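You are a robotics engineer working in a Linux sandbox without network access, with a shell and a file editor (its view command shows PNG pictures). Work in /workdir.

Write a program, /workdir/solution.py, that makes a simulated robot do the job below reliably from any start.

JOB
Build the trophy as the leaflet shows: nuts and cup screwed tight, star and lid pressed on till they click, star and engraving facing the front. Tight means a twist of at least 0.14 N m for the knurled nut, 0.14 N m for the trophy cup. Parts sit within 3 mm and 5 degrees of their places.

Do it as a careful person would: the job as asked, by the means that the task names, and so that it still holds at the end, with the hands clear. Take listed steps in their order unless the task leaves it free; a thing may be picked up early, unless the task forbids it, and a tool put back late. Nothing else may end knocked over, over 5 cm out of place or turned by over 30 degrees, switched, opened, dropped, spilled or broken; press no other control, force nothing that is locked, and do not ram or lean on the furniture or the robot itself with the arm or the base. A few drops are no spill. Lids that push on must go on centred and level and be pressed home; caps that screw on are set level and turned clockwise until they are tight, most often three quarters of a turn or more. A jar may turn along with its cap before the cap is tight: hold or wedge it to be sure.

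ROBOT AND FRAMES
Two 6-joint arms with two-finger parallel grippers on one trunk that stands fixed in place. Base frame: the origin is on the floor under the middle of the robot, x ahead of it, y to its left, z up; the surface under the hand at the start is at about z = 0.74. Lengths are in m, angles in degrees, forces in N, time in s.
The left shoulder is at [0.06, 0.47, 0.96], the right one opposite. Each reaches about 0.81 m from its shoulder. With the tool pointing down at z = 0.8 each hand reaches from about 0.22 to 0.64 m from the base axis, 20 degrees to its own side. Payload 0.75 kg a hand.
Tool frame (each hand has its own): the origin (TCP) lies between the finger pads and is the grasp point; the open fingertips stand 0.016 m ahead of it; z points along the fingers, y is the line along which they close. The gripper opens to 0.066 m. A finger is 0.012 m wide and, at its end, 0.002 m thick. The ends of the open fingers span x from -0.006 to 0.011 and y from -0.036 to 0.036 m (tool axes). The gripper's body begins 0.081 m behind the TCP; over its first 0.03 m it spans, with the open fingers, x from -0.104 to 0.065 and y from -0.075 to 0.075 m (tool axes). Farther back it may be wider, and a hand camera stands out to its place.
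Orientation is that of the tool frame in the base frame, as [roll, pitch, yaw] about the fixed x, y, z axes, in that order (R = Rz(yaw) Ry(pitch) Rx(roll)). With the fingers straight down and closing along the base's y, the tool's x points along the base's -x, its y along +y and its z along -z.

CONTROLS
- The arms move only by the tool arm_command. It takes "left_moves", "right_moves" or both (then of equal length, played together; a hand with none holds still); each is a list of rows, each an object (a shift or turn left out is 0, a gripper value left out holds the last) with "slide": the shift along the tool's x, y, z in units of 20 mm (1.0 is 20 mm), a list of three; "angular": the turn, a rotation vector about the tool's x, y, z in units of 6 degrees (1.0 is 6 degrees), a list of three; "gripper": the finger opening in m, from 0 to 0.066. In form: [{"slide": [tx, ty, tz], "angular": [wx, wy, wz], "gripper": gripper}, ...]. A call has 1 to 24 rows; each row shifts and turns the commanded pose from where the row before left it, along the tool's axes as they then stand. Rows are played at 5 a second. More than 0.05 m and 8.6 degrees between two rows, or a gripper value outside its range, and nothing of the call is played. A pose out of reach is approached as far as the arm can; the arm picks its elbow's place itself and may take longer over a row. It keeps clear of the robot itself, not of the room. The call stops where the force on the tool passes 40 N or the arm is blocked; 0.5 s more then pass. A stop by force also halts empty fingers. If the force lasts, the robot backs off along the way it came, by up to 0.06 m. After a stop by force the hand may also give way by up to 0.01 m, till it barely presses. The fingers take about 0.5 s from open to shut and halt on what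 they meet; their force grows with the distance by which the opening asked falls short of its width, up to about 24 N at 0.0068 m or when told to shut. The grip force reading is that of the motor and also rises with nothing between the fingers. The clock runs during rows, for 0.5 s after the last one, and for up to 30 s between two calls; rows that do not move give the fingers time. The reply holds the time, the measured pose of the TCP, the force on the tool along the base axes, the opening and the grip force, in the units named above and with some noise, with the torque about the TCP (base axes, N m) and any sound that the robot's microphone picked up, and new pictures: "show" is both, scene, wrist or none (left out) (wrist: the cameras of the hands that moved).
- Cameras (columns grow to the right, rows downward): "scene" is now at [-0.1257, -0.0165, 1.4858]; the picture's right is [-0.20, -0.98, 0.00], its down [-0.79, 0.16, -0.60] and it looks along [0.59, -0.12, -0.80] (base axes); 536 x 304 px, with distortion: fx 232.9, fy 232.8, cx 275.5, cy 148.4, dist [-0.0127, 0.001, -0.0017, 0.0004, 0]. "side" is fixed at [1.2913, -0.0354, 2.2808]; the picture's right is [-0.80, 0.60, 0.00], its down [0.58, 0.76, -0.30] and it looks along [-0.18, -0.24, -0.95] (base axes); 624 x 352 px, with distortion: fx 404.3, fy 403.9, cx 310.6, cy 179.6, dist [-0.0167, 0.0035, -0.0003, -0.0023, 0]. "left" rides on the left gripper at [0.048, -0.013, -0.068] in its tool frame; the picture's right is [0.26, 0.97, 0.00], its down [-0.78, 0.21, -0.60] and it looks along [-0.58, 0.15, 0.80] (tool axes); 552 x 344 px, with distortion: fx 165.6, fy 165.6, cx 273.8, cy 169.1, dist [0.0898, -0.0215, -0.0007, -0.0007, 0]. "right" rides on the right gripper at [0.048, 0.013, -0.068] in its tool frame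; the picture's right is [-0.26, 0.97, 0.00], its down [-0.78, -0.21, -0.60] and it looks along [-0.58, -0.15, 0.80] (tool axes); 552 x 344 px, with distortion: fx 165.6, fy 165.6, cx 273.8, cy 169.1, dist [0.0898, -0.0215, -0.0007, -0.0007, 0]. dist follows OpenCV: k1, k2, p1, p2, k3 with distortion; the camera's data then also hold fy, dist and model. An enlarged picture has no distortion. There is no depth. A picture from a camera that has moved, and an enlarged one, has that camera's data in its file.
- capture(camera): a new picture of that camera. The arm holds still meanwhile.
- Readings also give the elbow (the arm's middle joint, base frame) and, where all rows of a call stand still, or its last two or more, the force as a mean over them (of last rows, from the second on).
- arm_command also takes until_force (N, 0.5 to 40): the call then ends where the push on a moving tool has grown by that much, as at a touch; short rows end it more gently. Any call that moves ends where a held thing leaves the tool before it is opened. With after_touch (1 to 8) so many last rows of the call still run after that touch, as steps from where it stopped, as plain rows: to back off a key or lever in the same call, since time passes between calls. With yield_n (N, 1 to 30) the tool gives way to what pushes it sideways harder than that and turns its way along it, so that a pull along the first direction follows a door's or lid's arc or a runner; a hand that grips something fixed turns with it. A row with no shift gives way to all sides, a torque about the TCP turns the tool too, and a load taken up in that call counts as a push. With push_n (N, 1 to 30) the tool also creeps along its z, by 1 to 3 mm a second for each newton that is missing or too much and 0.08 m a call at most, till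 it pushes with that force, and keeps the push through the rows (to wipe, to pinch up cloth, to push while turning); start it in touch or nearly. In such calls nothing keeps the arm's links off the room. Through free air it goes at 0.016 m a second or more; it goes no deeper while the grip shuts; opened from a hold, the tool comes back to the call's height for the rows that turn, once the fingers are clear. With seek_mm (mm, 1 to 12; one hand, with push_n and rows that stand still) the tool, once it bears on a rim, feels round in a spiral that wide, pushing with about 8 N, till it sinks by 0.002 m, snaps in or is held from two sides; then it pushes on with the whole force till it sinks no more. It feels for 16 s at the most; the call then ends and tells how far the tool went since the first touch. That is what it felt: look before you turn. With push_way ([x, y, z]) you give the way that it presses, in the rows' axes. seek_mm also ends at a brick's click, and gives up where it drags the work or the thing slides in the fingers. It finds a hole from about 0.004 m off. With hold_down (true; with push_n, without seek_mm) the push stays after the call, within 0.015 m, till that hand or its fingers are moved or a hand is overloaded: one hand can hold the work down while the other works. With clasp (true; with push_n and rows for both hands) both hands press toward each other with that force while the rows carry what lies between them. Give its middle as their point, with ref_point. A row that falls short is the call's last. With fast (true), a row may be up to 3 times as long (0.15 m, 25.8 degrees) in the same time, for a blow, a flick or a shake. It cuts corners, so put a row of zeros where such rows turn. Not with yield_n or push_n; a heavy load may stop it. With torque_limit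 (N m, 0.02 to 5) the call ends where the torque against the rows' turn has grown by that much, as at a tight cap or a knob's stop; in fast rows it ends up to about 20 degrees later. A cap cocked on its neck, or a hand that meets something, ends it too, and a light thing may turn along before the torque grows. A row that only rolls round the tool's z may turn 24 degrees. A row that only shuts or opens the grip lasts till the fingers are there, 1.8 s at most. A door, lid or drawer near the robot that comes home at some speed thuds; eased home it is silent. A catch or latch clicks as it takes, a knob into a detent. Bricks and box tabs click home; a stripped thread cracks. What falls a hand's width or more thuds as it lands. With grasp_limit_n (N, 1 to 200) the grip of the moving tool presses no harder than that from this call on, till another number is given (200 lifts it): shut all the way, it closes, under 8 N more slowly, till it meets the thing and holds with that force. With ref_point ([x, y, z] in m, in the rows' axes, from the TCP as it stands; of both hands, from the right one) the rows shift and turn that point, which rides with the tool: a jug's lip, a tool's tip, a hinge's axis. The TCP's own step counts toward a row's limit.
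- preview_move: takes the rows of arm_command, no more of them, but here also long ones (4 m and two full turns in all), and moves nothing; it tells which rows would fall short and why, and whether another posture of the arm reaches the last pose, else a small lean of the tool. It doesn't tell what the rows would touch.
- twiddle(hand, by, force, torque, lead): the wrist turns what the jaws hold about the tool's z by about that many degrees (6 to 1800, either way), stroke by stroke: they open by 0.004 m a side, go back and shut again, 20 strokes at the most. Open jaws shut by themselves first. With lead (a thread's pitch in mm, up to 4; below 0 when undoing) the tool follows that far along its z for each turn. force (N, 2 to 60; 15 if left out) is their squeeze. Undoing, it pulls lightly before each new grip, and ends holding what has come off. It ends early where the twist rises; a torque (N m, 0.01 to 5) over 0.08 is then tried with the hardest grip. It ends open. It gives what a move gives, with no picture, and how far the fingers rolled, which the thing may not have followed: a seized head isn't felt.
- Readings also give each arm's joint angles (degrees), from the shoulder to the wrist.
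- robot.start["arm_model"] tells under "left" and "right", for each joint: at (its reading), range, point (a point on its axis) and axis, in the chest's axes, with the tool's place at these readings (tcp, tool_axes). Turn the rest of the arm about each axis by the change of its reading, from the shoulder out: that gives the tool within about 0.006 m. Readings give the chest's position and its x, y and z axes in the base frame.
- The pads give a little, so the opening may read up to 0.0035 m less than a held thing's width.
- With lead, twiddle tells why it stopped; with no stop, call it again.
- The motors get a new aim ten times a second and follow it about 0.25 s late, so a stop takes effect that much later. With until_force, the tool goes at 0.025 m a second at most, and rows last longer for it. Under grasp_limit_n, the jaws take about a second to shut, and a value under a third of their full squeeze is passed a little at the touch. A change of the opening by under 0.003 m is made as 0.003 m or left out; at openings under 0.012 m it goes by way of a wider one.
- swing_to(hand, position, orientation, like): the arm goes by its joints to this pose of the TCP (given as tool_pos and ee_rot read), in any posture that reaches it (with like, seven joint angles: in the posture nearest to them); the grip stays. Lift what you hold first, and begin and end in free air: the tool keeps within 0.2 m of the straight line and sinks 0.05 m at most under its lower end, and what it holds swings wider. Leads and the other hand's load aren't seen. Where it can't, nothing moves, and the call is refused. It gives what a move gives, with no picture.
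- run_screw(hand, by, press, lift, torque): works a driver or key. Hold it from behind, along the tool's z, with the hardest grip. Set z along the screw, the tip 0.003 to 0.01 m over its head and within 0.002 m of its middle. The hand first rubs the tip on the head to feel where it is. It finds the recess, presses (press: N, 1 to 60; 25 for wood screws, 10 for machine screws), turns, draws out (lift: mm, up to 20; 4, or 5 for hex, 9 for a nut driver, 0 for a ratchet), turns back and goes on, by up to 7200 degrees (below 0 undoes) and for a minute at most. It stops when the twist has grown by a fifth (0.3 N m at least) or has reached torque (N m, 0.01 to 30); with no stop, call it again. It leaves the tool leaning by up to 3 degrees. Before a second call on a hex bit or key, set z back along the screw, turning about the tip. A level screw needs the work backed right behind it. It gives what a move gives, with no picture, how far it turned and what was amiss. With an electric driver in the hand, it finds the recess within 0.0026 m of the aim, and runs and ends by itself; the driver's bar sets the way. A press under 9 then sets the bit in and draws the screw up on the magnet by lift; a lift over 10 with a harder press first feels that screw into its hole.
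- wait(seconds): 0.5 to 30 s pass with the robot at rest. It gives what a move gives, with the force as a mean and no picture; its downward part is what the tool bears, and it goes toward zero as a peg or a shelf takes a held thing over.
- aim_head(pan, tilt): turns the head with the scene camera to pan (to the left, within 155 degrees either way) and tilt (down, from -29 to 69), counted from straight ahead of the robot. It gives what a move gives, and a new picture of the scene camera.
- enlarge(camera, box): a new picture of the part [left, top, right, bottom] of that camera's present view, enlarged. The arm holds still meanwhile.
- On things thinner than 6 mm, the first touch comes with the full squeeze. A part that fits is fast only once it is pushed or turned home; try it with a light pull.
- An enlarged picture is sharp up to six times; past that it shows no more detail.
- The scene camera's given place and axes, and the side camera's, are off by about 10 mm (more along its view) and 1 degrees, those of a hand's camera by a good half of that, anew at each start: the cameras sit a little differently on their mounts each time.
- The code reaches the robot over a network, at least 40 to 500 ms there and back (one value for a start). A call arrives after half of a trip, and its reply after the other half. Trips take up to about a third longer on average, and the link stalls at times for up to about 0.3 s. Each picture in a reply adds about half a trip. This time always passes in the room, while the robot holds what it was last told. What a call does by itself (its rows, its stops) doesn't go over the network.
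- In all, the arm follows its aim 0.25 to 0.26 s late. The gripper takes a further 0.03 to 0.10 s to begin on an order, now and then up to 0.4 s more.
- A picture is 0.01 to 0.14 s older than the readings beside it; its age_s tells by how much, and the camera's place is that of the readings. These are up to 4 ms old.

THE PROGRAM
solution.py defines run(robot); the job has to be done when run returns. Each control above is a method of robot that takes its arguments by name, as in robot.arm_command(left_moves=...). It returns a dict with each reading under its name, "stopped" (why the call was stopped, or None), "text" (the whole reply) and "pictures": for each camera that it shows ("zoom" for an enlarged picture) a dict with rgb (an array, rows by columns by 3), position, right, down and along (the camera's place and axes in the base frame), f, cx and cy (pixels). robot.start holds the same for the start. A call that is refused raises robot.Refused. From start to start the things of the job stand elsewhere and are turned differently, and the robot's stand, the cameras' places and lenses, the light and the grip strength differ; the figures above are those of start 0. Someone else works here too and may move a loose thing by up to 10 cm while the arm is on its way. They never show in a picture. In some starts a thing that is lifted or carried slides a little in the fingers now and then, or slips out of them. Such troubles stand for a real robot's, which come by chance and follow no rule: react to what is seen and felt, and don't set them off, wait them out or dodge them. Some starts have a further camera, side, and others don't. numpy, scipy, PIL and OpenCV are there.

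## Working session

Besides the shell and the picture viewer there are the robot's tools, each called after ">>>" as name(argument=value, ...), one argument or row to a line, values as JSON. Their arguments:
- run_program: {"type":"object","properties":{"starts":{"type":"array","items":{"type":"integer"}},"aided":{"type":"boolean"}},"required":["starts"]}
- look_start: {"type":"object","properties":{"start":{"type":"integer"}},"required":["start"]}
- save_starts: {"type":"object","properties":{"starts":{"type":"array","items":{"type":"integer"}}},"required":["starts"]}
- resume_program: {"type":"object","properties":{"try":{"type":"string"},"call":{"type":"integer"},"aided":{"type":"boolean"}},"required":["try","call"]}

Start 0 reads:
clock: 0.0
left_tool_pos: [0.3405, 0.0976, 1.0236]
left_ee_rot: [179.3, -0.5, 179.9]
left_ft_force: [0.8, -0.3, 0.5]
left_ft_torque: [-0.02, -0.01, 0.03]
left_grip_width: 0.066
left_finger_force: 0.1
left_joint angles: [53.0, 22.5, 0.0, 65.8, 0.0, 92.6, 52.9]
left_elbow: [0.1621, 0.3341, 1.214]
right_tool_pos: [0.3766, -0.2804, 1.0254]
right_ee_rot: [-179.6, -0.5, -179.9]
right_ft_force: [-0.2, 0.9, -0.5]
right_ft_torque: [0.02, -0.02, 0.02]
right_grip_width: 0.066
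right_finger_force: 0.0
right_joint angles: [30.9, 2.6, 0.0, 93.5, 0.0, 84.6, 30.8]
right_elbow: [0.1229, -0.4321, 1.257]
chest position: [0.0001, -0.0, 0.9599]
chest axes: [[1.0, 0.0, 0.0], [0.0, 1.0, 0.0], [0.0, 0.0, 1.0]]
head pan, tilt: [-11.5, 53.2]
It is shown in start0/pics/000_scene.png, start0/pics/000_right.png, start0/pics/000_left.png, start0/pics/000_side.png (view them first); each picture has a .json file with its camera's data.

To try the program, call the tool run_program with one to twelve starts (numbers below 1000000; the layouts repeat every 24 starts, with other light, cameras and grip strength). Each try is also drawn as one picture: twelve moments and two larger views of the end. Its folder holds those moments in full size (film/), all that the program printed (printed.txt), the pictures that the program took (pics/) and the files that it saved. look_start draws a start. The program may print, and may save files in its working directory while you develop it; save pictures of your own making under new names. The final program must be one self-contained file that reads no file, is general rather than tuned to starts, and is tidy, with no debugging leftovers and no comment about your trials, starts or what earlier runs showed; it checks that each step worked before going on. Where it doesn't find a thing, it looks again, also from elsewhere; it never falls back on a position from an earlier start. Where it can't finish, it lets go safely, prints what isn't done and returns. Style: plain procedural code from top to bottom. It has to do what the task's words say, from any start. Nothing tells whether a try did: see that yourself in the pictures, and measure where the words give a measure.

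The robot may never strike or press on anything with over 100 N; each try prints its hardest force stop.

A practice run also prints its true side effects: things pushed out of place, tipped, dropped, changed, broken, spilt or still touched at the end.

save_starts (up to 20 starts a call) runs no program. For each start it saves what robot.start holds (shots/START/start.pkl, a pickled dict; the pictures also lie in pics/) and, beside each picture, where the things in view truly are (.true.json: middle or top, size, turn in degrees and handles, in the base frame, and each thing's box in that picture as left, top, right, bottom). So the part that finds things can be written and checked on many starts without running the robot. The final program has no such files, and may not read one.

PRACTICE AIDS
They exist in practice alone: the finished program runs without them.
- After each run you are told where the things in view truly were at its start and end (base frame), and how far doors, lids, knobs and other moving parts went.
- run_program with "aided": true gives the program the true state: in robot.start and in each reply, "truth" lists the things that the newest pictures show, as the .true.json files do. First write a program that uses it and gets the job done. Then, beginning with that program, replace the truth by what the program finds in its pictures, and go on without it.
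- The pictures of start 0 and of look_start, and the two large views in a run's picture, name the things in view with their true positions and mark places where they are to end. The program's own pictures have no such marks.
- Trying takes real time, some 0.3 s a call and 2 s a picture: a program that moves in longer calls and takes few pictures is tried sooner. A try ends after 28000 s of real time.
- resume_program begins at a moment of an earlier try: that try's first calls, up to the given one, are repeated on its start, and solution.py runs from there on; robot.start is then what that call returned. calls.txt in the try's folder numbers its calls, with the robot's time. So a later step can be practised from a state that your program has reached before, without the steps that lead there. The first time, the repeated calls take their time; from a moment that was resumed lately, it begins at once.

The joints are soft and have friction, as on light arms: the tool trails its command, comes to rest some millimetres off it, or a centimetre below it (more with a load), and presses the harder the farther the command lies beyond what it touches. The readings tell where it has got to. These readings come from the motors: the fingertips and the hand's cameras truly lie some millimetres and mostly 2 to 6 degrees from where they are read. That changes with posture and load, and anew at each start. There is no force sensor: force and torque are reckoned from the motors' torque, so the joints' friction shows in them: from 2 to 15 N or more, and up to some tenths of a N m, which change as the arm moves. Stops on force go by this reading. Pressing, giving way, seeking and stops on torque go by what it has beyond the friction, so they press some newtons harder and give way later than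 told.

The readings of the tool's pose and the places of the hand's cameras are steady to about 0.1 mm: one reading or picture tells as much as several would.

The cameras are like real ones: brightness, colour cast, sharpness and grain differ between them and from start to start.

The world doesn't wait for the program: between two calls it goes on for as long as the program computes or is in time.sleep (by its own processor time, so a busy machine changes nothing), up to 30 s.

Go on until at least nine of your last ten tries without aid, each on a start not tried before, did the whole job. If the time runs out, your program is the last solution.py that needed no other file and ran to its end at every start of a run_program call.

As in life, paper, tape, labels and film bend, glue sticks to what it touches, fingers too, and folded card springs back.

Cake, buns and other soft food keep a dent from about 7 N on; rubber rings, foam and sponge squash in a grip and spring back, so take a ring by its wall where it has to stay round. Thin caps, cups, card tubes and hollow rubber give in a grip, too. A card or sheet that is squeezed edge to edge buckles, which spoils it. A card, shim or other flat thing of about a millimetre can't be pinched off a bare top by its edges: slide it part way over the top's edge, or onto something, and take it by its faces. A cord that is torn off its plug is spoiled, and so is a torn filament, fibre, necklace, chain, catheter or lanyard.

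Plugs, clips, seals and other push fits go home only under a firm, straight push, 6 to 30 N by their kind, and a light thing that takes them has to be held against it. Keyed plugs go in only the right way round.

```bash
cd /workdir; ls -laR . | head -50; cat start0/pics/*.json; nproc; free -g; python3 -V
```

```text
.:
total 16
drwxr-xr-x  4 agent agent 4096 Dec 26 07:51 .
drwxr-xr-x 22 root  root  4096 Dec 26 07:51 ..
drwxr-xr-x  2 agent agent 4096 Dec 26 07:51 pics
drwxr-xr-x  3 agent agent 4096 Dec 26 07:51 start0

./pics:
total 8
drwxr-xr-x 2 agent agent 4096 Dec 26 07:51 .
drwxr-xr-x 4 agent agent 4096 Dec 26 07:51 ..

./start0:
total 12
drwxr-xr-x 3 agent agent 4096 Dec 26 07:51 .
drwxr-xr-x 4 agent agent 4096 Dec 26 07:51 ..
drwxr-xr-x 2 agent agent 4096 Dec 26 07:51 pics

./start0/pics:
total 1184
drwxr-xr-x 2 agent agent   4096 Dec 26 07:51 .
drwxr-xr-x 3 agent agent   4096 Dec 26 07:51 ..
-rw-r--r-- 1 agent agent    277 Jan  1  1970 000_left.json
-rw-r--r-- 1 agent agent 296459 Jan  1  1970 000_left.png
-rw-r--r-- 1 agent agent    280 Jan  1  1970 000_right.json
-rw-r--r-- 1 agent agent 294013 Jan  1  1970 000_right.png
-rw-r--r-- 1 agent agent    278 Jan  1  1970 000_scene.json
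-rw-r--r-- 1 agent agent 247906 Jan  1  1970 000_scene.png
-rw-r--r-- 1 agent agent    278 Jan  1  1970 000_side.json
-rw-r--r-- 1 agent agent 343118 Jan  1  1970 000_side.png
{"position": [0.2931, 0.0842, 1.0911], "right": [-0.2537, 0.9672, 0.013], "down": [0.7809, 0.1968, 0.5928], "along": [0.5708, 0.1606, -0.8053], "f": 165.6, "cx": 273.8, "cy": 169.1, "fy": 165.6, "dist": [0.0898, -0.0215, -0.0007, -0.0007, 0], "model": "radial", "age_s": 0.031}{"position": [0.3304, -0.2675, 1.0932], "right": [0.2545, 0.9671, -0.0088], "down": [0.7808, -0.2001, 0.5919], "along": [0.5706, -0.1576, -0.806], "f": 165.6, "cx": 273.8, "cy": 169.1, "fy": 165.6, "dist": [0.0898, -0.0215, -0.0007, -0.0007, 0], "model": "radial", "age_s": 0.028}{"position": [-0.1257, -0.0165, 1.4858], "right": [-0.1994, -0.9799, 0.0], "down": [-0.7851, 0.1597, -0.5984], "along": [0.5864, -0.1193, -0.8012], "f": 232.9, "cx": 275.5, "cy": 148.4, "fy": 232.8, "dist": [-0.0127, 0.001, -0.0017, 0.0004, 0], "model": "radial", "age_s": 0.02}{"position": [1.2913, -0.0354, 2.2808], "right": [-0.7962, 0.605, 0.0], "down": [0.5765, 0.7587, -0.3033], "along": [-0.1835, -0.2415, -0.9529], "f": 404.3, "cx": 310.6, "cy": 179.6, "fy": 403.9, "dist": [-0.0167, 0.0035, -0.0003, -0.0023, 0], "model": "radial", "age_s": 0.042}2
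               total        used        free      shared  buff/cache   available
Mem:               3           0           3           0           0           3
Swap:              0           0           0
Python 3.13.15
```

View /workdir/start0/pics/000_scene.png

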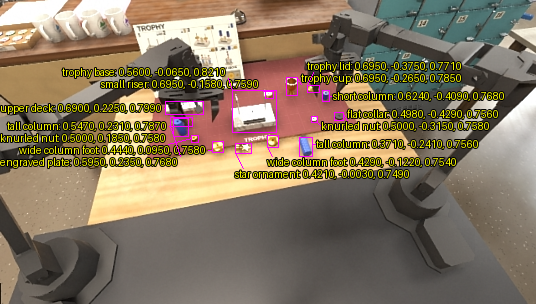

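View /workdir/start0/pics/000_right.png

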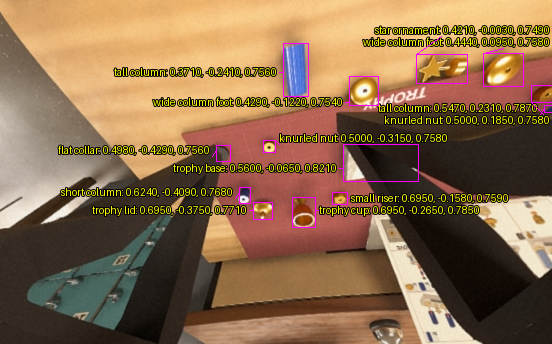

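View /workdir/start0/pics/000_left.png

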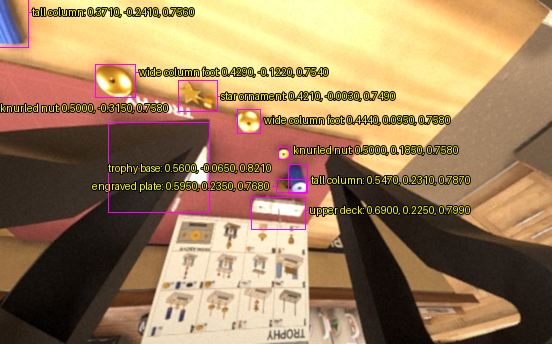

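View /workdir/start0/pics/000_side.png

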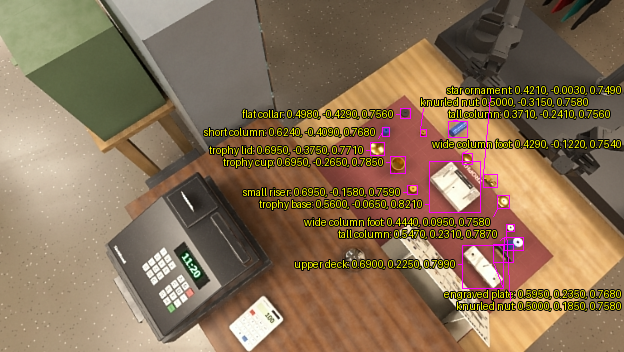

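>>> save_starts(
  starts=[0,1,2,3,4,5,6,7,8,9,10,11,12,13,14,15,16,17,18,19],
)

```text
shots/0: start.pkl, pics/000_scene.true.json, pics/000_right.true.json, pics/000_left.true.json, pics/000_side.true.json
shots/1: start.pkl, pics/000_scene.true.json, pics/000_right.true.json, pics/000_left.true.json, pics/000_side.true.json
shots/2: start.pkl, pics/000_scene.true.json, pics/000_right.true.json, pics/000_left.true.json, pics/000_side.true.json
shots/3: start.pkl, pics/000_scene.true.json, pics/000_right.true.json, pics/000_left.true.json, pics/000_side.true.json
shots/4: start.pkl, pics/000_scene.true.json, pics/000_right.true.json, pics/000_left.true.json, pics/000_side.true.json
shots/5: start.pkl, pics/000_scene.true.json, pics/000_right.true.json, pics/000_left.true.json, pics/000_side.true.json
shots/6: start.pkl, pics/000_scene.true.json, pics/000_right.true.json, pics/000_left.true.json, pics/000_side.true.json
shots/7: start.pkl, pics/000_scene.true.json, pics/000_right.true.json, pics/000_left.true.json, pics/000_side.true.json
shots/8: start.pkl, pics/000_scene.true.json, pics/000_right.true.json, pics/000_left.true.json, pics/000_side.true.json
shots/9: start.pkl, pics/000_scene.true.json, pics/000_right.true.json, pics/000_left.true.json, pics/000_side.true.json
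shots/10: start.pkl, pics/000_scene.true.json, pics/000_right.true.json, pics/000_left.true.json, pics/000_side.true.json
shots/11: start.pkl, pics/000_scene.true.json, pics/000_right.true.json, pics/000_left.true.json, pics/000_side.true.json
shots/12: start.pkl, pics/000_scene.true.json, pics/000_right.true.json, pics/000_left.true.json, pics/000_side.true.json
shots/13: start.pkl, pics/000_scene.true.json, pics/000_right.true.json, pics/000_left.true.json, pics/000_side.true.json
shots/14: start.pkl, pics/000_scene.true.json, pics/000_right.true.json, pics/000_left.true.json, pics/000_side.true.json
shots/15: start.pkl, pics/000_scene.true.json, pics/000_right.true.json, pics/000_left.true.json, pics/000_side.true.json
shots/16: start.pkl, pics/000_scene.true.json, pics/000_right.true.json, pics/000_left.true.json, pics/000_side.true.json
shots/17: start.pkl, pics/000_scene.true.json, pics/000_right.true.json, pics/000_left.true.json, pics/000_side.true.json
shots/18: start.pkl, pics/000_scene.true.json, pics/000_right.true.json, pics/000_left.true.json, pics/000_side.true.json
shots/19: start.pkl, pics/000_scene.true.json, pics/000_right.true.json, pics/000_left.true.json, pics/000_side.true.json
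```

```bash
cd /workdir; cat > solution.py <<'EOF'
import numpy as np, pickle
from PIL import Image
def run(robot):
    s = robot.start
    for k,v in s.items():
        if k not in ('pictures',):
            print(k, ':', v)
    r = robot.aim_head(pan=15, tilt=35)
    print(r['text'])
    for k,v in r['pictures'].items():
        print(k, {a:b for a,b in v.items() if a!='rgb'})
    r = robot.enlarge(camera='scene', box=[200,40,340,160])
    print(r['text'])
    for k,v in r['pictures'].items():
        print(k, v['rgb'].shape, {a:b for a,b in v.items() if a!='rgb'})
    r = robot.enlarge(camera='left', box=[160,200,320,344])
    for k,v in r['pictures'].items():
        print(k, v['rgb'].shape, {a:b for a,b in v.items() if a!='rgb'})
EOF
```

```text
(no output)
```

>>> run_program(
  starts=[0],
  aided=true,
)

```text
start 0: the program ran to its end; ended at 2 s after 3 calls; force stops 0; side effects: none; picture: runs/002_start0/film.png
truly, at the start (base frame, m): wide column foot middle [0.444, 0.095, 0.758], turned 33.0 degrees; tall column middle [0.547, 0.231, 0.787], turned -118.0 degrees; wide column foot middle [0.429, -0.122, 0.754], turned 104.0 degrees; tall column middle [0.371, -0.241, 0.756], turned -91.0 degrees; upper deck middle [0.69, 0.225, 0.799], turned -90.0 degrees; small riser middle [0.695, -0.158, 0.759], turned 49.0 degrees; short column middle [0.624, -0.409, 0.768], turned -72.0 degrees; flat collar middle [0.498, -0.429, 0.756], turned -110.0 degrees; engraved plate middle [0.595, 0.235, 0.768], turned -90.0 degrees; knurled nut middle [0.5, 0.185, 0.758], turned -90.0 degrees; knurled nut middle [0.5, -0.315, 0.758], turned -90.0 degrees; star ornament middle [0.421, -0.003, 0.749], turned -7.0 degrees; trophy cup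 middle [0.695, -0.265, 0.785], turned -90.0 degrees; trophy lid middle [0.695, -0.375, 0.771], turned -90.0 degrees; trophy base middle [0.56, -0.065, 0.821], turned -90.0 degrees
truly, at the end (base frame, m): wide column foot middle [0.444, 0.095, 0.758], turned 33.0 degrees; tall column middle [0.547, 0.231, 0.787], turned -118.0 degrees; wide column foot middle [0.429, -0.122, 0.754], turned 104.0 degrees; tall column middle [0.371, -0.241, 0.756], turned -91.0 degrees; upper deck middle [0.69, 0.225, 0.799], turned -90.0 degrees; small riser middle [0.695, -0.158, 0.759], turned 49.0 degrees; short column middle [0.624, -0.409, 0.768], turned -72.0 degrees; flat collar middle [0.498, -0.429, 0.756], turned -110.0 degrees; engraved plate middle [0.595, 0.235, 0.768], turned -90.0 degrees; knurled nut middle [0.5, 0.185, 0.758], turned -90.0 degrees; knurled nut middle [0.5, -0.315, 0.758], turned -90.0 degrees; star ornament middle [0.421, -0.003, 0.749], turned -7.0 degrees; trophy cup middle [0.695, -0.265, 0.785], turned -90.0 degrees; trophy lid middle [0.695, -0.375, 0.771], turned -90.0 degrees; trophy base middle [0.56, -0.065, 0.821], turned -90.0 degrees
se, False, False, False, False], 'tcp': [0.3406, 0.0973, 0.0637], 'tool_axes': [[-1.0, 0.0017, 0.0088], [0.0018, 0.9999, 0.0117], [-0.0088, 0.0117, -0.9999]]}, 'right': {'at': [30.94, 2.58, 0.0, 93.53, -0.04, 84.58, 30.78], 'range': [[-175.0, 175.0], [-104.0, 70.0], [0.0, 0.0], [2.0, 178.0], [-175.0, 175.0], [-105.0, 126.0], [-175.0, 175.0]], 'point': [[0.06, -0.47, -0.0481], [0.06, -0.47, 0.0], [0.06, -0.47, 0.0], [0.1226, -0.4325, 0.297], [0.2932, -0.3302, 0.2757], [0.3785, -0.2791, 0.2651], [0.3774, -0.2798, 0.1604]], 'axis': [[0.0, 0.0, 1.0], [-0.5141, 0.8577, 0.0], [0.0, 0.0, 0.0], [-0.5141, 0.8577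, 0.0], [0.8529, 0.5112, -0.1064], [-0.5141, 0.8577, -0.0007], [-0.0099, -0.0067, -0.9999]], 'slides': [False, False, False, False, False, False, False], 'tcp': [0.3766, -0.2805, 0.0654], 'tool_axes': [[-1.0, -0.002, 0.0091], [-0.002, 1.0, -0.0067], [-0.0091, -0.0067, -0.9999]]}}
clock: 1.4
left_tool_pos: [0.3404, 0.0976, 1.0235]
left_ee_rot: [179.3, -0.5, 179.9]
left_ft_force: [2.5, -3.4, 1.8]
left_ft_torque: [0.17, 0.02, 0.06]
left_grip_width: 0.066
left_finger_force: 0.0
left_joint angles: [53.0, 22.5, 0.0, 65.9, 0.0, 92.6, 52.9]
left_elbow: [0.162, 0.3341, 1.215]
right_tool_pos: [0.3767, -0.2806, 1.0253]
right_ee_rot: [-179.4, -0.4, -179.8]
right_ft_force: [2.7, 0.6, 2.9]
right_ft_torque: [-0.16, 0.14, 0.01]
right_grip_width: 0.066
right_finger_force: 0.0
right_joint angles: [31.0, 2.6, 0.0, 93.5, -0.2, 84.6, 30.8]
right_elbow: [0.1229, -0.4321, 1.257]
chest position: [0.0001, -0.0, 0.9599]
chest axes: [[1.0, 0.0, 0.0], [0.0, 1.0, 0.0], [0.0, 0.0, 1.0]]
head pan, tilt: [15.0, 34.9]
scene {'position': array([-0.11  ,  0.0261,  1.5154]), 'right': array([ 0.2595, -0.9657,  0.    ]), 'down': array([-0.5531, -0.1486, -0.8198]), 'along': array([ 0.7917,  0.2127, -0.5727]), 'f': 232.9, 'cx': 275.5, 'cy': 148.4, 'fy': 232.8, 'dist': array([-0.0127,  0.001 , -0.0017,  0.0004,  0.    ]), 'model': 'radial', 'age_s': 0.041}
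2.55 times; it has an f, cx and cy of its own
zoom (306, 536, 3) {'position': array([-0.11  ,  0.0261,  1.5154]), 'right': array([ 0.2596, -0.9657,  0.    ]), 'down': array([-0.553 , -0.1486, -0.8198]), 'along': array([ 0.7917,  0.2128, -0.5726]), 'f': 592.8, 'cx': 282.1, 'cy': 276.5, 'age_s': 0.034}
zoom (347, 552, 3) {'position': array([0.2931, 0.0842, 1.091 ]), 'right': array([-0.2537,  0.9672,  0.0132]), 'down': array([0.7811, 0.1968, 0.5926]), 'along': array([ 0.5706,  0.1606, -0.8054]), 'f': 428.3, 'cx': 358.4, 'cy': -77.2, 'age_s': 0.038}
```

```bash
cd /workdir; ls -R runs | head -50; cat runs/002_start0/printed.txt | cut -c1-6000; cat runs/002_start0/calls.txt; cat shots/0/pics/000_scene.true.json
```

```text
runs:
002_start0

runs/002_start0:
calls.txt
film
film.png
pics
printed.txt
solution.py

runs/002_start0/film:
00_0s.png
01_0s.png
02_0s.png
03_1s.png
04_1s.png
05_1s.png
06_1s.png
07_1s.png
08_1s.png
09_2s.png
10_2s.png
11_2s.png

runs/002_start0/pics:
000_left.json
000_left.png
000_right.json
000_right.png
000_scene.json
000_scene.png
000_side.json
000_side.png
001_scene.json
001_scene.png
002_zoom.json
002_zoom.png
003_zoom.json
003_zoom.png
stopped : None
text : clock: 0.0
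left_tool_pos: [0.3405, 0.0976, 1.0236]
left_ee_rot: [179.3, -0.5, 179.9]
left_ft_force: [0.8, -0.3, 0.5]
left_ft_torque: [-0.02, -0.01, 0.03]
left_grip_width: 0.066
left_finger_force: 0.1
left_joint angles: [53.0, 22.5, 0.0, 65.8, 0.0, 92.6, 52.9]
left_elbow: [0.1621, 0.3341, 1.214]
right_tool_pos: [0.3766, -0.2804, 1.0254]
right_ee_rot: [-179.6, -0.5, -179.9]
right_ft_force: [-0.2, 0.9, -0.5]
right_ft_torque: [0.02, -0.02, 0.02]
right_grip_width: 0.066
right_finger_force: 0.0
right_joint angles: [30.9, 2.6, 0.0, 93.5, 0.0, 84.6, 30.8]
right_elbow: [0.1229, -0.4321, 1.257]
chest position: [0.0001, -0.0, 0.9599]
chest axes: [[1.0, 0.0, 0.0], [0.0, 1.0, 0.0], [0.0, 0.0, 1.0]]
head pan, tilt: [-11.5, 53.2]
clock : 0.0
left_tool_pos : [0.3405, 0.0976, 1.0236]
left_ee_rot : [179.3, -0.5, 179.9]
left_ft_force : [0.8, -0.3, 0.5]
left_ft_torque : [-0.02, -0.01, 0.03]
left_grip_width : 0.066
left_finger_force : 0.1
left_joint angles : [53.0, 22.5, 0.0, 65.8, 0.0, 92.6, 52.9]
left_elbow : [0.1621, 0.3341, 1.214]
right_tool_pos : [0.3766, -0.2804, 1.0254]
right_ee_rot : [-179.6, -0.5, -179.9]
right_ft_force : [-0.2, 0.9, -0.5]
right_ft_torque : [0.02, -0.02, 0.02]
right_grip_width : 0.066
right_finger_force : 0.0
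right_joint angles : [30.9, 2.6, 0.0, 93.5, 0.0, 84.6, 30.8]
right_elbow : [0.1229, -0.4321, 1.257]
chest position : [0.0001, -0.0, 0.9599]
chest axes : [[1.0, 0.0, 0.0], [0.0, 1.0, 0.0], [0.0, 0.0, 1.0]]
head pan, tilt : [-11.5, 53.2]
truth : [{'name': 'wide column foot', 'centre': [0.444, 0.095, 0.758], 'size': [0.046, 0.044, 0.012], 'yaw': 33.0, 'tilt': 0, 'foot_top_z': [0.752, 0.764]}, {'name': 'tall column', 'centre': [0.547, 0.231, 0.787], 'size': [0.034, 0.032, 0.07], 'yaw': -118.0, 'tilt': 0, 'foot_top_z': [0.752, 0.822]}, {'name': 'wide column foot', 'centre': [0.429, -0.122, 0.754], 'size': [0.046, 0.044, 0.012], 'yaw': 104.0, 'tilt': 21, 'foot_top_z': [0.739, 0.769]}, {'name': 'tall column', 'centre': [0.371, -0.241, 0.756], 'size': [0.034, 0.032, 0.07], 'yaw': -91.0, 'tilt': 90, 'foot_top_z': [0.735, 0.777]}, {'name': 'upper deck', 'centre': [0.69, 0.225, 0.799], 'size': [0.156, 0.052, 0.078], 'yaw': -90.0, 'tilt': 0, 'foot_top_z': [0.76, 0.838]}, {'name': 'small riser', 'centre': [0.695, -0.158, 0.759], 'size': [0.036, 0.034, 0.014], 'yaw': 49.0, 'tilt': 0, 'foot_top_z': [0.752, 0.766]}, {'name': 'short column', 'centre': [0.624, -0.409, 0.768], 'size': [0.026, 0.025, 0.032], 'yaw': -72.0, 'tilt': 0, 'foot_top_z': [0.752, 0.784]}, {'name': 'flat collar', 'centre': [0.498, -0.429, 0.756], 'size': [0.038, 0.036, 0.008], 'yaw': -110.0, 'tilt': 0, 'foot_top_z': [0.752, 0.76]}, {'name': 'engraved plate', 'centre': [0.595, 0.235, 0.768], 'size': [0.08, 0.004, 0.032], 'yaw': -90.0, 'tilt': 0, 'foot_top_z': [0.752, 0.784]}, {'name': 'knurled nut', 'centre': [0.5, 0.185, 0.758], 'size': [0.024, 0.023, 0.013], 'yaw': -90.0, 'tilt': 0, 'foot_top_z': [0.752, 0.765]}, {'name': 'knurled nut', 'centre': [0.5, -0.315, 0.758], 'size': [0.024, 0.023, 0.013], 'yaw': -90.0, 'tilt':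 0, 'foot_top_z': [0.752, 0.765]}, {'name': 'star ornament', 'centre': [0.421, -0.003, 0.749], 'size': [0.04, 0.025, 0.061], 'yaw': -7.0, 'tilt': 100, 'foot_top_z': [0.731, 0.767]}, {'name': 'trophy cup', 'centre': [0.695, -0.265, 0.785], 'size': [0.054, 0.054, 0.066], 'yaw': -90.0, 'tilt': 0, 'foot_top_z': [0.752, 0.818]}, {'name': 'trophy lid', 'centre': [0.695, -0.375, 0.771], 'size': [0.056, 0.055, 0.039], 'yaw': -90.0, 'tilt': 0, 'foot_top_z': [0.752, 0.791]}, {'name': 'trophy base', 'centre': [0.56, -0.065, 0.821], 'size': [0.17, 0.11, 0.137], 'yaw': -90.0, 'tilt': 0, 'foot_top_z': [0.752, 0.889]}]
arm_model : {'left': {'at': [53.02, 22.46, 0.0, 65.84, 0.03, 92.57, 52.88], 'range': [[-175.0, 175.0], [-104.0, 70.0], [0.0, 0.0], [2.0, 178.0], [-175.0, 175.0], [-105.0, 126.0], [-175.0, 175.0]], 'point': [[0.06, 0.47, -0.048], [0.06, 0.47, 0.0], [0.06, 0.47, 0.0], [0.162, 0.3345, 0.2545], [0.2823, 0.1748, 0.2604], [0.3424, 0.0949, 0.2634], [0.3414, 0.0962, 0.1587]], 'axis': [[0.0, 0.0, -1.0], [0.7989, 0.6015, 0.0], [0.0, 0.0, 0.0], [0.7989, 0.6015, 0.0], [-0.6013, 0.7985, -0.0297], [0.7989, 0.6015, -0.0006], [0.0096, -0.0117, 0.9999]], 'slides': [False, False, False, False, False, False, False], 'tcp': [0.3406, 0.0973, 0.0637], 'tool_axes': [[-1.0, 0.0017, 0.0088], [0.0018, 0.9999, 0.0117], [-0.0088, 0.0117, -0.9999]]}, 'right': {'at': [30.94, 2.58, 0.0, 93.53, -0.04, 84.58, 30.78], 'range': [[-175.0, 175.0], [-104.0, 70.0], [0.0, 0.0], [2.0, 178.0], [-175.0, 175.0], [-105.0, 126.0], [-175.0, 175.0]], 'point': [[0.06, -0.47, -0.0481], [0.06, -0.47, 0.0], [0.06, -0.47, 0.0], [0.1226, -0.4325, 0.297], [0.2932, -0.3302, 0.2757], [0.3785, -0.2791, 0.2651], [0.3774, -0.2798, 0.1604]], 'axis': [[0.0, 0.0, 1.0], [-0.5141, 0.8577, 0.0], [0.0, 0.0, 0.0], [-0.5141, 0.8577, 0.0],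 [0.8529, 0.5112, -0.1064], [-0.5141, 0.8577, -0.0007], [-0.0099, -0.0067, -0.9999]], 'slides': [False, False, False, False, False, False, False], 'tcp': [0.3766, -0.2805, 0.0654], 'tool_axes': [[-1.0, -0.002, 0.0091], [-0.002, 1.0, -0.0067], [-0.0091, -0.0067, -0.9999]]}}
clock: 1.4
left_tool_pos: [0.3404, 0.0976, 1.0235]
left_ee_rot: [179.3, -0.5, 179.9]
left_ft_force: [2.5, -3.4, 1.8]
left_ft_torque: [0.17, 0.02, 0.06]
left_grip_width: 0.066
left_finger_force: 0.0
left_joint angles: [53.0, 22.5, 0.0, 65.9, 0.0, 92.6, 52.9]
left_elbow: [0.162, 0.3341, 1.215]
right_tool_pos: [0.3767, -0.2806, 1.0253]
right_ee_rot: [-179.4, -0.4, -179.8]
right_ft_force: [2.7, 0.6, 2.9]
right_ft_torque: [-0.16, 0.14, 0.01]
right_grip_width: 0.066
right_finger_force: 0.0
right_joint angles: [31.0, 2.6, 0.0, 93.5, -0.2, 84.6, 30.8]
right_elbow: [0.1229, -0.4321, 1.257]
chest position: [0.0001, -0.0, 0.9599]
chest axes: [[1.0, 0.0, 0.0], [0.0, 1.0, 0.0], [0.0, 0.0, 1.0]]
head pan, tilt: [15.0, 34.9]
scene {'position': array([-0.11  ,  0.0261,  1.5154]), 'right': array([ 0.2595, -0.9657,  0.    ]), 'down': array([-0.5531, -0.1486, -0.8198]), 'along': array([ 0.7917,  0.2127, -0.5727]), 'f': 232.9, 'cx': 275.5, 'cy': 148.4, 'fy': 232.8, 'dist': array([-0.0127,  0.001 , -0.0017,  0.0004,  0.    ]), 'model': 'radial', 'age_s': 0.041}
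2.55 times; it has an f, cx and cy of its own
zoom (306, 536, 3) {'position': array([-0.11  ,  0.0261,  1.5154]), 'right': array([ 0.2596, -0.9657,  0.    ]), 'down': array([-0.553 , -0.1486, -0.8198]), 'along': array([ 0.7917,  0.2128, -0.5726]), 'f': 592.8, 'cx': 282.1, 'cy': 276.5, 'age_s': 0.034}
zoom (347, 552, 3) {'position': array([0.2931, 0.0842, 1.091 ]), 'right': array([-0.2537,  0.9672,  0.0132]), 'down': array([0.7811, 0.1968, 0.5926]), 'along': array([ 0.5706,  0.1606, -0.8054]), 'f': 428.3, 'cx': 358.4, 'cy': -77.2, 'age_s': 0.038}
1 1.4 s aim_head
2 1.6 s enlarge
3 1.7 s enlarge
{"time_s": 0.0, "things": [{"name": "wide column foot", "centre": [0.444, 0.095, 0.758], "size": [0.046, 0.044, 0.012], "yaw": 33.0, "tilt": 0, "foot_top_z": [0.752, 0.764], "box": [212, 141, 223, 152]}, {"name": "tall column", "centre": [0.547, 0.231, 0.787], "size": [0.034, 0.032, 0.07], "yaw": -118.0, "tilt": 0, "foot_top_z": [0.752, 0.822], "box": [173, 118, 188, 136]}, {"name": "wide column foot", "centre": [0.429, -0.122, 0.754], "size": [0.046, 0.044, 0.012], "yaw": 104.0, "tilt": 21, "foot_top_z": [0.739, 0.769], "box": [267, 135, 278, 147]}, {"name": "tall column", "centre": [0.371, -0.241, 0.756], "size": [0.034, 0.032, 0.07], "yaw": -91.0, "tilt": 90, "foot_top_z": [0.735, 0.777], "box": [299, 137, 312, 156]}, {"name": "upper deck", "centre": [0.69, 0.225, 0.799], "size": [0.156, 0.052, 0.078], "yaw": -90.0, "tilt": 0, "foot_top_z": [0.76, 0.838], "box": [165, 101, 203, 114]}, {"name": "small riser", "centre": [0.695, -0.158, 0.759], "size": [0.036, 0.034, 0.014], "yaw": 49.0, "tilt": 0, "foot_top_z": [0.752, 0.766], "box": [265, 91, 273, 98]}, {"name": "short column", "centre": [0.624, -0.409, 0.768], "size": [0.026, 0.025, 0.032], "yaw": -72.0, "tilt": 0, "foot_top_z":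 [0.752, 0.784], "box": [322, 90, 329, 101]}, {"name": "flat collar", "centre": [0.498, -0.429, 0.756], "size": [0.038, 0.036, 0.008], "yaw": -110.0, "tilt": 0, "foot_top_z": [0.752, 0.76], "box": [334, 112, 343, 120]}, {"name": "engraved plate", "centre": [0.595, 0.235, 0.768], "size": [0.08, 0.004, 0.032], "yaw": -90.0, "tilt": 0, "foot_top_z": [0.752, 0.784], "box": [170, 117, 192, 126]}, {"name": "knurled nut", "centre": [0.5, 0.185, 0.758], "size": [0.024, 0.023, 0.013], "yaw": -90.0, "tilt": 0, "foot_top_z": [0.752, 0.765], "box": [191, 135, 198, 142]}, {"name": "knurled nut", "centre": [0.5, -0.315, 0.758], "size": [0.024, 0.023, 0.013], "yaw": -90.0, "tilt": 0, "foot_top_z": [0.752, 0.765], "box": [311, 116, 317, 122]}, {"name": "star ornament", "centre": [0.421, -0.003, 0.749], "size": [0.04, 0.025, 0.061], "yaw": -7.0, "tilt": 100, "foot_top_z": [0.731, 0.767], "box": [235, 143, 251, 153]}, {"name": "trophy cup", "centre": [0.695, -0.265, 0.785], "size": [0.054, 0.054, 0.066], "yaw": -90.0, "tilt": 0, "foot_top_z": [0.752, 0.818], "box": [286, 77, 297, 95]}, {"name": "trophy lid", "centre": [0.695, -0.375, 0.771], "size": [0.056, 0.055, 0.039], "yaw": -90.0, "tilt": 0, "foot_top_z": [0.752, 0.791], "box": [307, 85, 319, 92]}, {"name": "trophy base", "centre": [0.56, -0.065, 0.821], "size": [0.17, 0.11, 0.137], "yaw": -90.0, "tilt": 0, "foot_top_z": [0.752, 0.889], "box": [232, 90, 276, 132]}]}
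```

View /workdir/runs/002_start0/film.png

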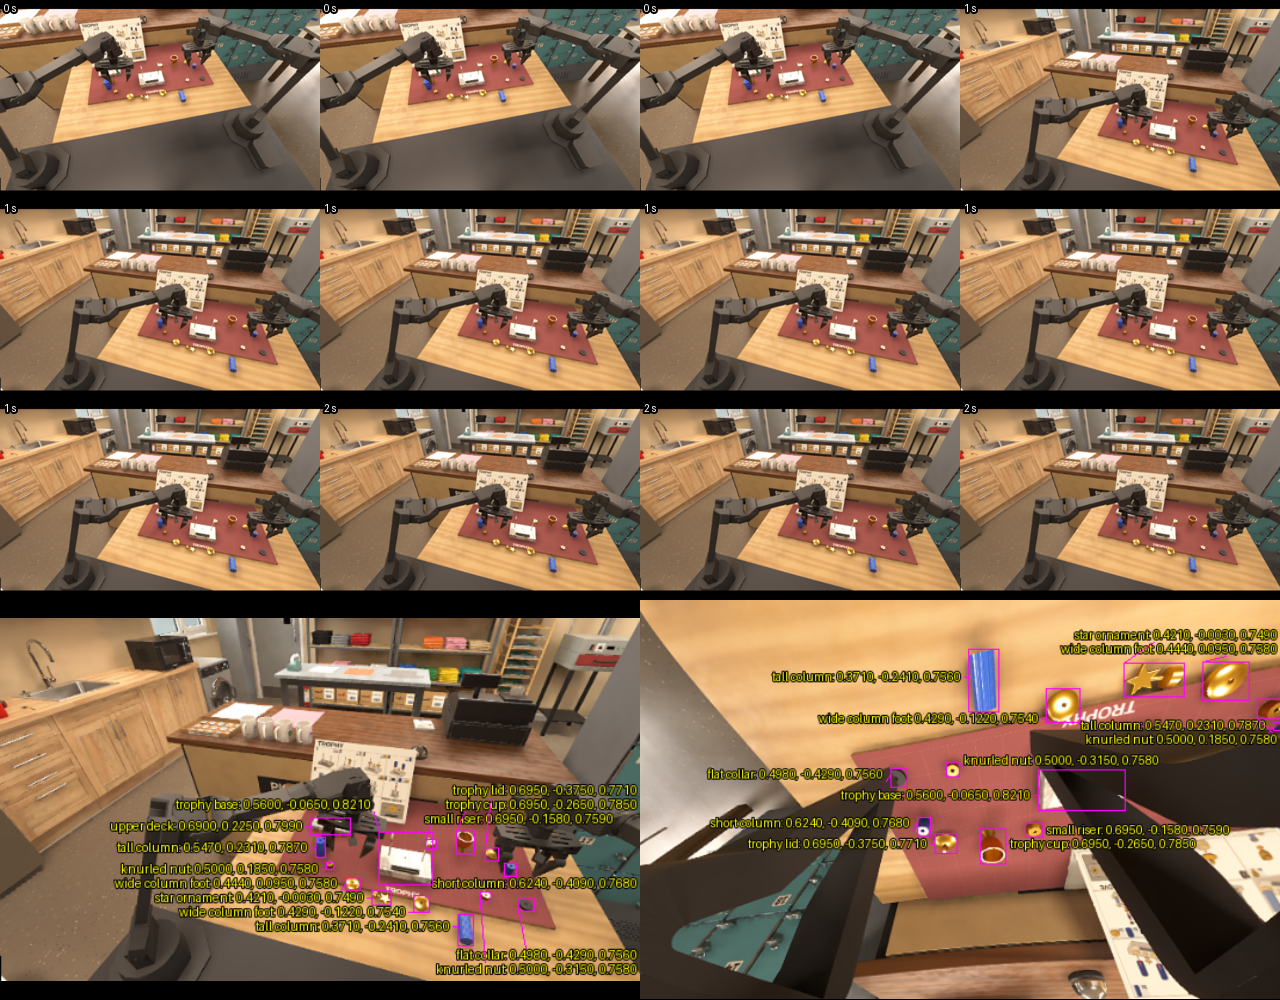

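View /workdir/runs/002_start0/pics/003_zoom.png

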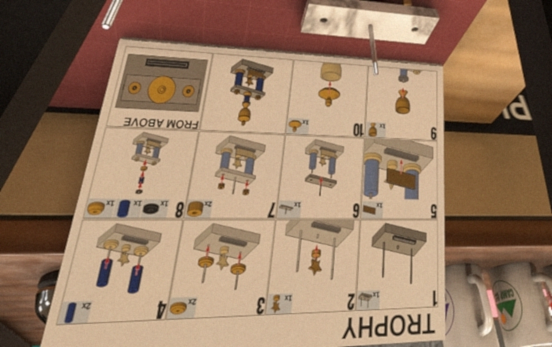

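```bash
cd /workdir; python3 - <<'EOF'
import json,glob
for s in range(20):
    th={}
    allt=[]
    for f in glob.glob(f'shots/{s}/pics/*.true.json'):
        for t in json.load(open(f))['things']:
            k=(t['name'],tuple(t['centre']))
            if k not in th: th[k]=t
    print('== start',s, len(th), sorted(x.split('_')[-1][:-10] for x in glob.glob(f'shots/{s}/pics/*.true.json')))
    for k,t in sorted(th.items()):
        print('  %-18s'%t['name'],t['centre'],t['size'],t['yaw'],t['tilt'],t['foot_top_z'])
    if s==3: break
EOF
```

```text
== start 0 15 ['left', 'right', 'scene', 'side']
  engraved plate     [0.595, 0.235, 0.768] [0.08, 0.004, 0.032] -90.0 0 [0.752, 0.784]
  flat collar        [0.498, -0.429, 0.756] [0.038, 0.036, 0.008] -110.0 0 [0.752, 0.76]
  knurled nut        [0.5, -0.315, 0.758] [0.024, 0.023, 0.013] -90.0 0 [0.752, 0.765]
  knurled nut        [0.5, 0.185, 0.758] [0.024, 0.023, 0.013] -90.0 0 [0.752, 0.765]
  short column       [0.624, -0.409, 0.768] [0.026, 0.025, 0.032] -72.0 0 [0.752, 0.784]
  small riser        [0.695, -0.158, 0.759] [0.036, 0.034, 0.014] 49.0 0 [0.752, 0.766]
  star ornament      [0.421, -0.003, 0.749] [0.04, 0.025, 0.061] -7.0 100 [0.731, 0.767]
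  tall column        [0.371, -0.241, 0.756] [0.034, 0.032, 0.07] -91.0 90 [0.735, 0.777]
  tall column        [0.547, 0.231, 0.787] [0.034, 0.032, 0.07] -118.0 0 [0.752, 0.822]
  trophy base        [0.56, -0.065, 0.821] [0.17, 0.11, 0.137] -90.0 0 [0.752, 0.889]
  trophy cup         [0.695, -0.265, 0.785] [0.054, 0.054, 0.066] -90.0 0 [0.752, 0.818]
  trophy lid         [0.695, -0.375, 0.771] [0.056, 0.055, 0.039] -90.0 0 [0.752, 0.791]
  upper deck         [0.69, 0.225, 0.799] [0.156, 0.052, 0.078] -90.0 0 [0.76, 0.838]
  wide column foot   [0.429, -0.122, 0.754] [0.046, 0.044, 0.012] 104.0 21 [0.739, 0.769]
  wide column foot   [0.444, 0.095, 0.758] [0.046, 0.044, 0.012] 33.0 0 [0.752, 0.764]
== start 1 16 ['left', 'right', 'scene', 'side']
  engraved plate     [0.545, 0.185, 0.768] [0.08, 0.004, 0.032] -90.0 0 [0.752, 0.784]
  flat collar        [0.643, -0.529, 0.756] [0.038, 0.036, 0.008] -30.0 0 [0.752, 0.76]
  knurled nut        [0.443, 0.104, 0.758] [0.024, 0.023, 0.013] 93.0 0 [0.752, 0.765]
  knurled nut        [0.45, -0.365, 0.758] [0.024, 0.023, 0.013] -90.0 0 [0.752, 0.765]
  red job board      [0.655, -0.115, 0.75] [0.86, 0.53, 0.02] -90.0 0 [0.74, 0.76]
  short column       [0.648, -0.117, 0.768] [0.026, 0.025, 0.032] -69.0 0 [0.752, 0.784]
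  small riser        [0.407, -0.461, 0.759] [0.036, 0.034, 0.014] 154.0 0 [0.752, 0.766]
  star ornament      [0.519, 0.034, 0.761] [0.04, 0.025, 0.061] -18.0 100 [0.743, 0.779]
  tall column        [0.356, -0.228, 0.775] [0.034, 0.032, 0.07] 23.0 0 [0.74, 0.81]
  tall column        [0.373, 0.226, 0.775] [0.034, 0.032, 0.07] -122.0 0 [0.74, 0.81]
  trophy base        [0.51, -0.115, 0.821] [0.17, 0.11, 0.137] -90.0 0 [0.752, 0.889]
  trophy cup         [0.646, -0.347, 0.776] [0.054, 0.054, 0.066] -109.0 78 [0.742, 0.809]
  trophy lid         [0.645, -0.425, 0.771] [0.056, 0.055, 0.039] -90.0 0 [0.752, 0.791]
  upper deck         [0.64, 0.175, 0.799] [0.156, 0.052, 0.078] -90.0 0 [0.76, 0.838]
  wide column foot   [0.345, -0.092, 0.746] [0.046, 0.044, 0.012] 49.0 0 [0.74, 0.752]
  wide column foot   [0.402, -0.003, 0.758] [0.046, 0.044, 0.012] -108.0 0 [0.752, 0.764]
== start 2 15 ['left', 'right', 'scene', 'side']
  engraved plate     [0.545, 0.285, 0.768] [0.08, 0.004, 0.032] -90.0 0 [0.752, 0.784]
  flat collar        [0.437, -0.425, 0.756] [0.038, 0.036, 0.008] -36.0 0 [0.752, 0.76]
  knurled nut        [0.443, 0.202, 0.758] [0.024, 0.023, 0.013] -22.0 0 [0.752, 0.765]
  knurled nut        [0.45, -0.265, 0.758] [0.024, 0.023, 0.013] -90.0 0 [0.752, 0.765]
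  short column       [0.43, -0.186, 0.768] [0.026, 0.025, 0.032] 136.0 0 [0.752, 0.784]
  small riser        [0.354, -0.313, 0.747] [0.036, 0.034, 0.014] 4.0 0 [0.74, 0.754]
  star ornament      [0.352, 0.231, 0.749] [0.04, 0.025, 0.061] -128.0 100 [0.731, 0.767]
  tall column        [0.371, 0.02, 0.775] [0.034, 0.032, 0.07] 55.0 0 [0.74, 0.81]
  tall column        [0.564, -0.138, 0.787] [0.034, 0.032, 0.07] -19.0 0 [0.752, 0.822]
  trophy base        [0.51, -0.015, 0.821] [0.17, 0.11, 0.137] -90.0 0 [0.752, 0.889]
  trophy cup         [0.625, -0.238, 0.776] [0.054, 0.054, 0.066] -163.0 78 [0.742, 0.809]
  trophy lid         [0.645, -0.325, 0.771] [0.056, 0.055, 0.039] -90.0 0 [0.752, 0.791]
  upper deck         [0.64, 0.275, 0.799] [0.156, 0.052, 0.078] -90.0 0 [0.76, 0.838]
  wide column foot   [0.485, 0.141, 0.758] [0.046, 0.044, 0.012] -177.0 0 [0.752, 0.764]
  wide column foot   [0.653, -0.117, 0.758] [0.046, 0.044, 0.012] 136.0 0 [0.752, 0.764]
== start 3 15 ['left', 'right', 'scene', 'side']
  engraved plate     [0.545, 0.385, 0.768] [0.08, 0.004, 0.032] -90.0 0 [0.752, 0.784]
  flat collar        [0.362, -0.175, 0.744] [0.038, 0.036, 0.008] -85.0 0 [0.74, 0.748]
  knurled nut        [0.45, -0.165, 0.758] [0.024, 0.023, 0.013] -90.0 0 [0.752, 0.765]
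  knurled nut        [0.468, 0.304, 0.758] [0.024, 0.023, 0.013] 77.0 0 [0.752, 0.765]
  short column       [0.528, -0.368, 0.752] [0.026, 0.025, 0.032] -2.0 90 [0.736, 0.769]
  small riser        [0.538, -0.063, 0.759] [0.036, 0.034, 0.014] 127.0 0 [0.752, 0.766]
  star ornament      [0.493, 0.506, 0.756] [0.04, 0.025, 0.061] 27.0 90 [0.743, 0.769]
  tall column        [0.405, 0.377, 0.787] [0.034, 0.032, 0.07] -100.0 0 [0.752, 0.822]
  tall column        [0.604, -0.324, 0.787] [0.034, 0.032, 0.07] -30.0 0 [0.752, 0.822]
  trophy base        [0.51, 0.085, 0.821] [0.17, 0.11, 0.137] -90.0 0 [0.752, 0.889]
  trophy cup         [0.645, -0.115, 0.785] [0.054, 0.054, 0.066] -90.0 0 [0.752, 0.818]
  trophy lid         [0.626, -0.216, 0.771] [0.056, 0.055, 0.039] 115.0 0 [0.752, 0.791]
  upper deck         [0.64, 0.375, 0.799] [0.156, 0.052, 0.078] -90.0 0 [0.76, 0.838]
  wide column foot   [0.468, 0.406, 0.758] [0.046, 0.044, 0.012] 130.0 0 [0.752, 0.764]
  wide column foot   [0.61, 0.118, 0.758] [0.046, 0.044, 0.012] -140.0 0 [0.752, 0.764]
```

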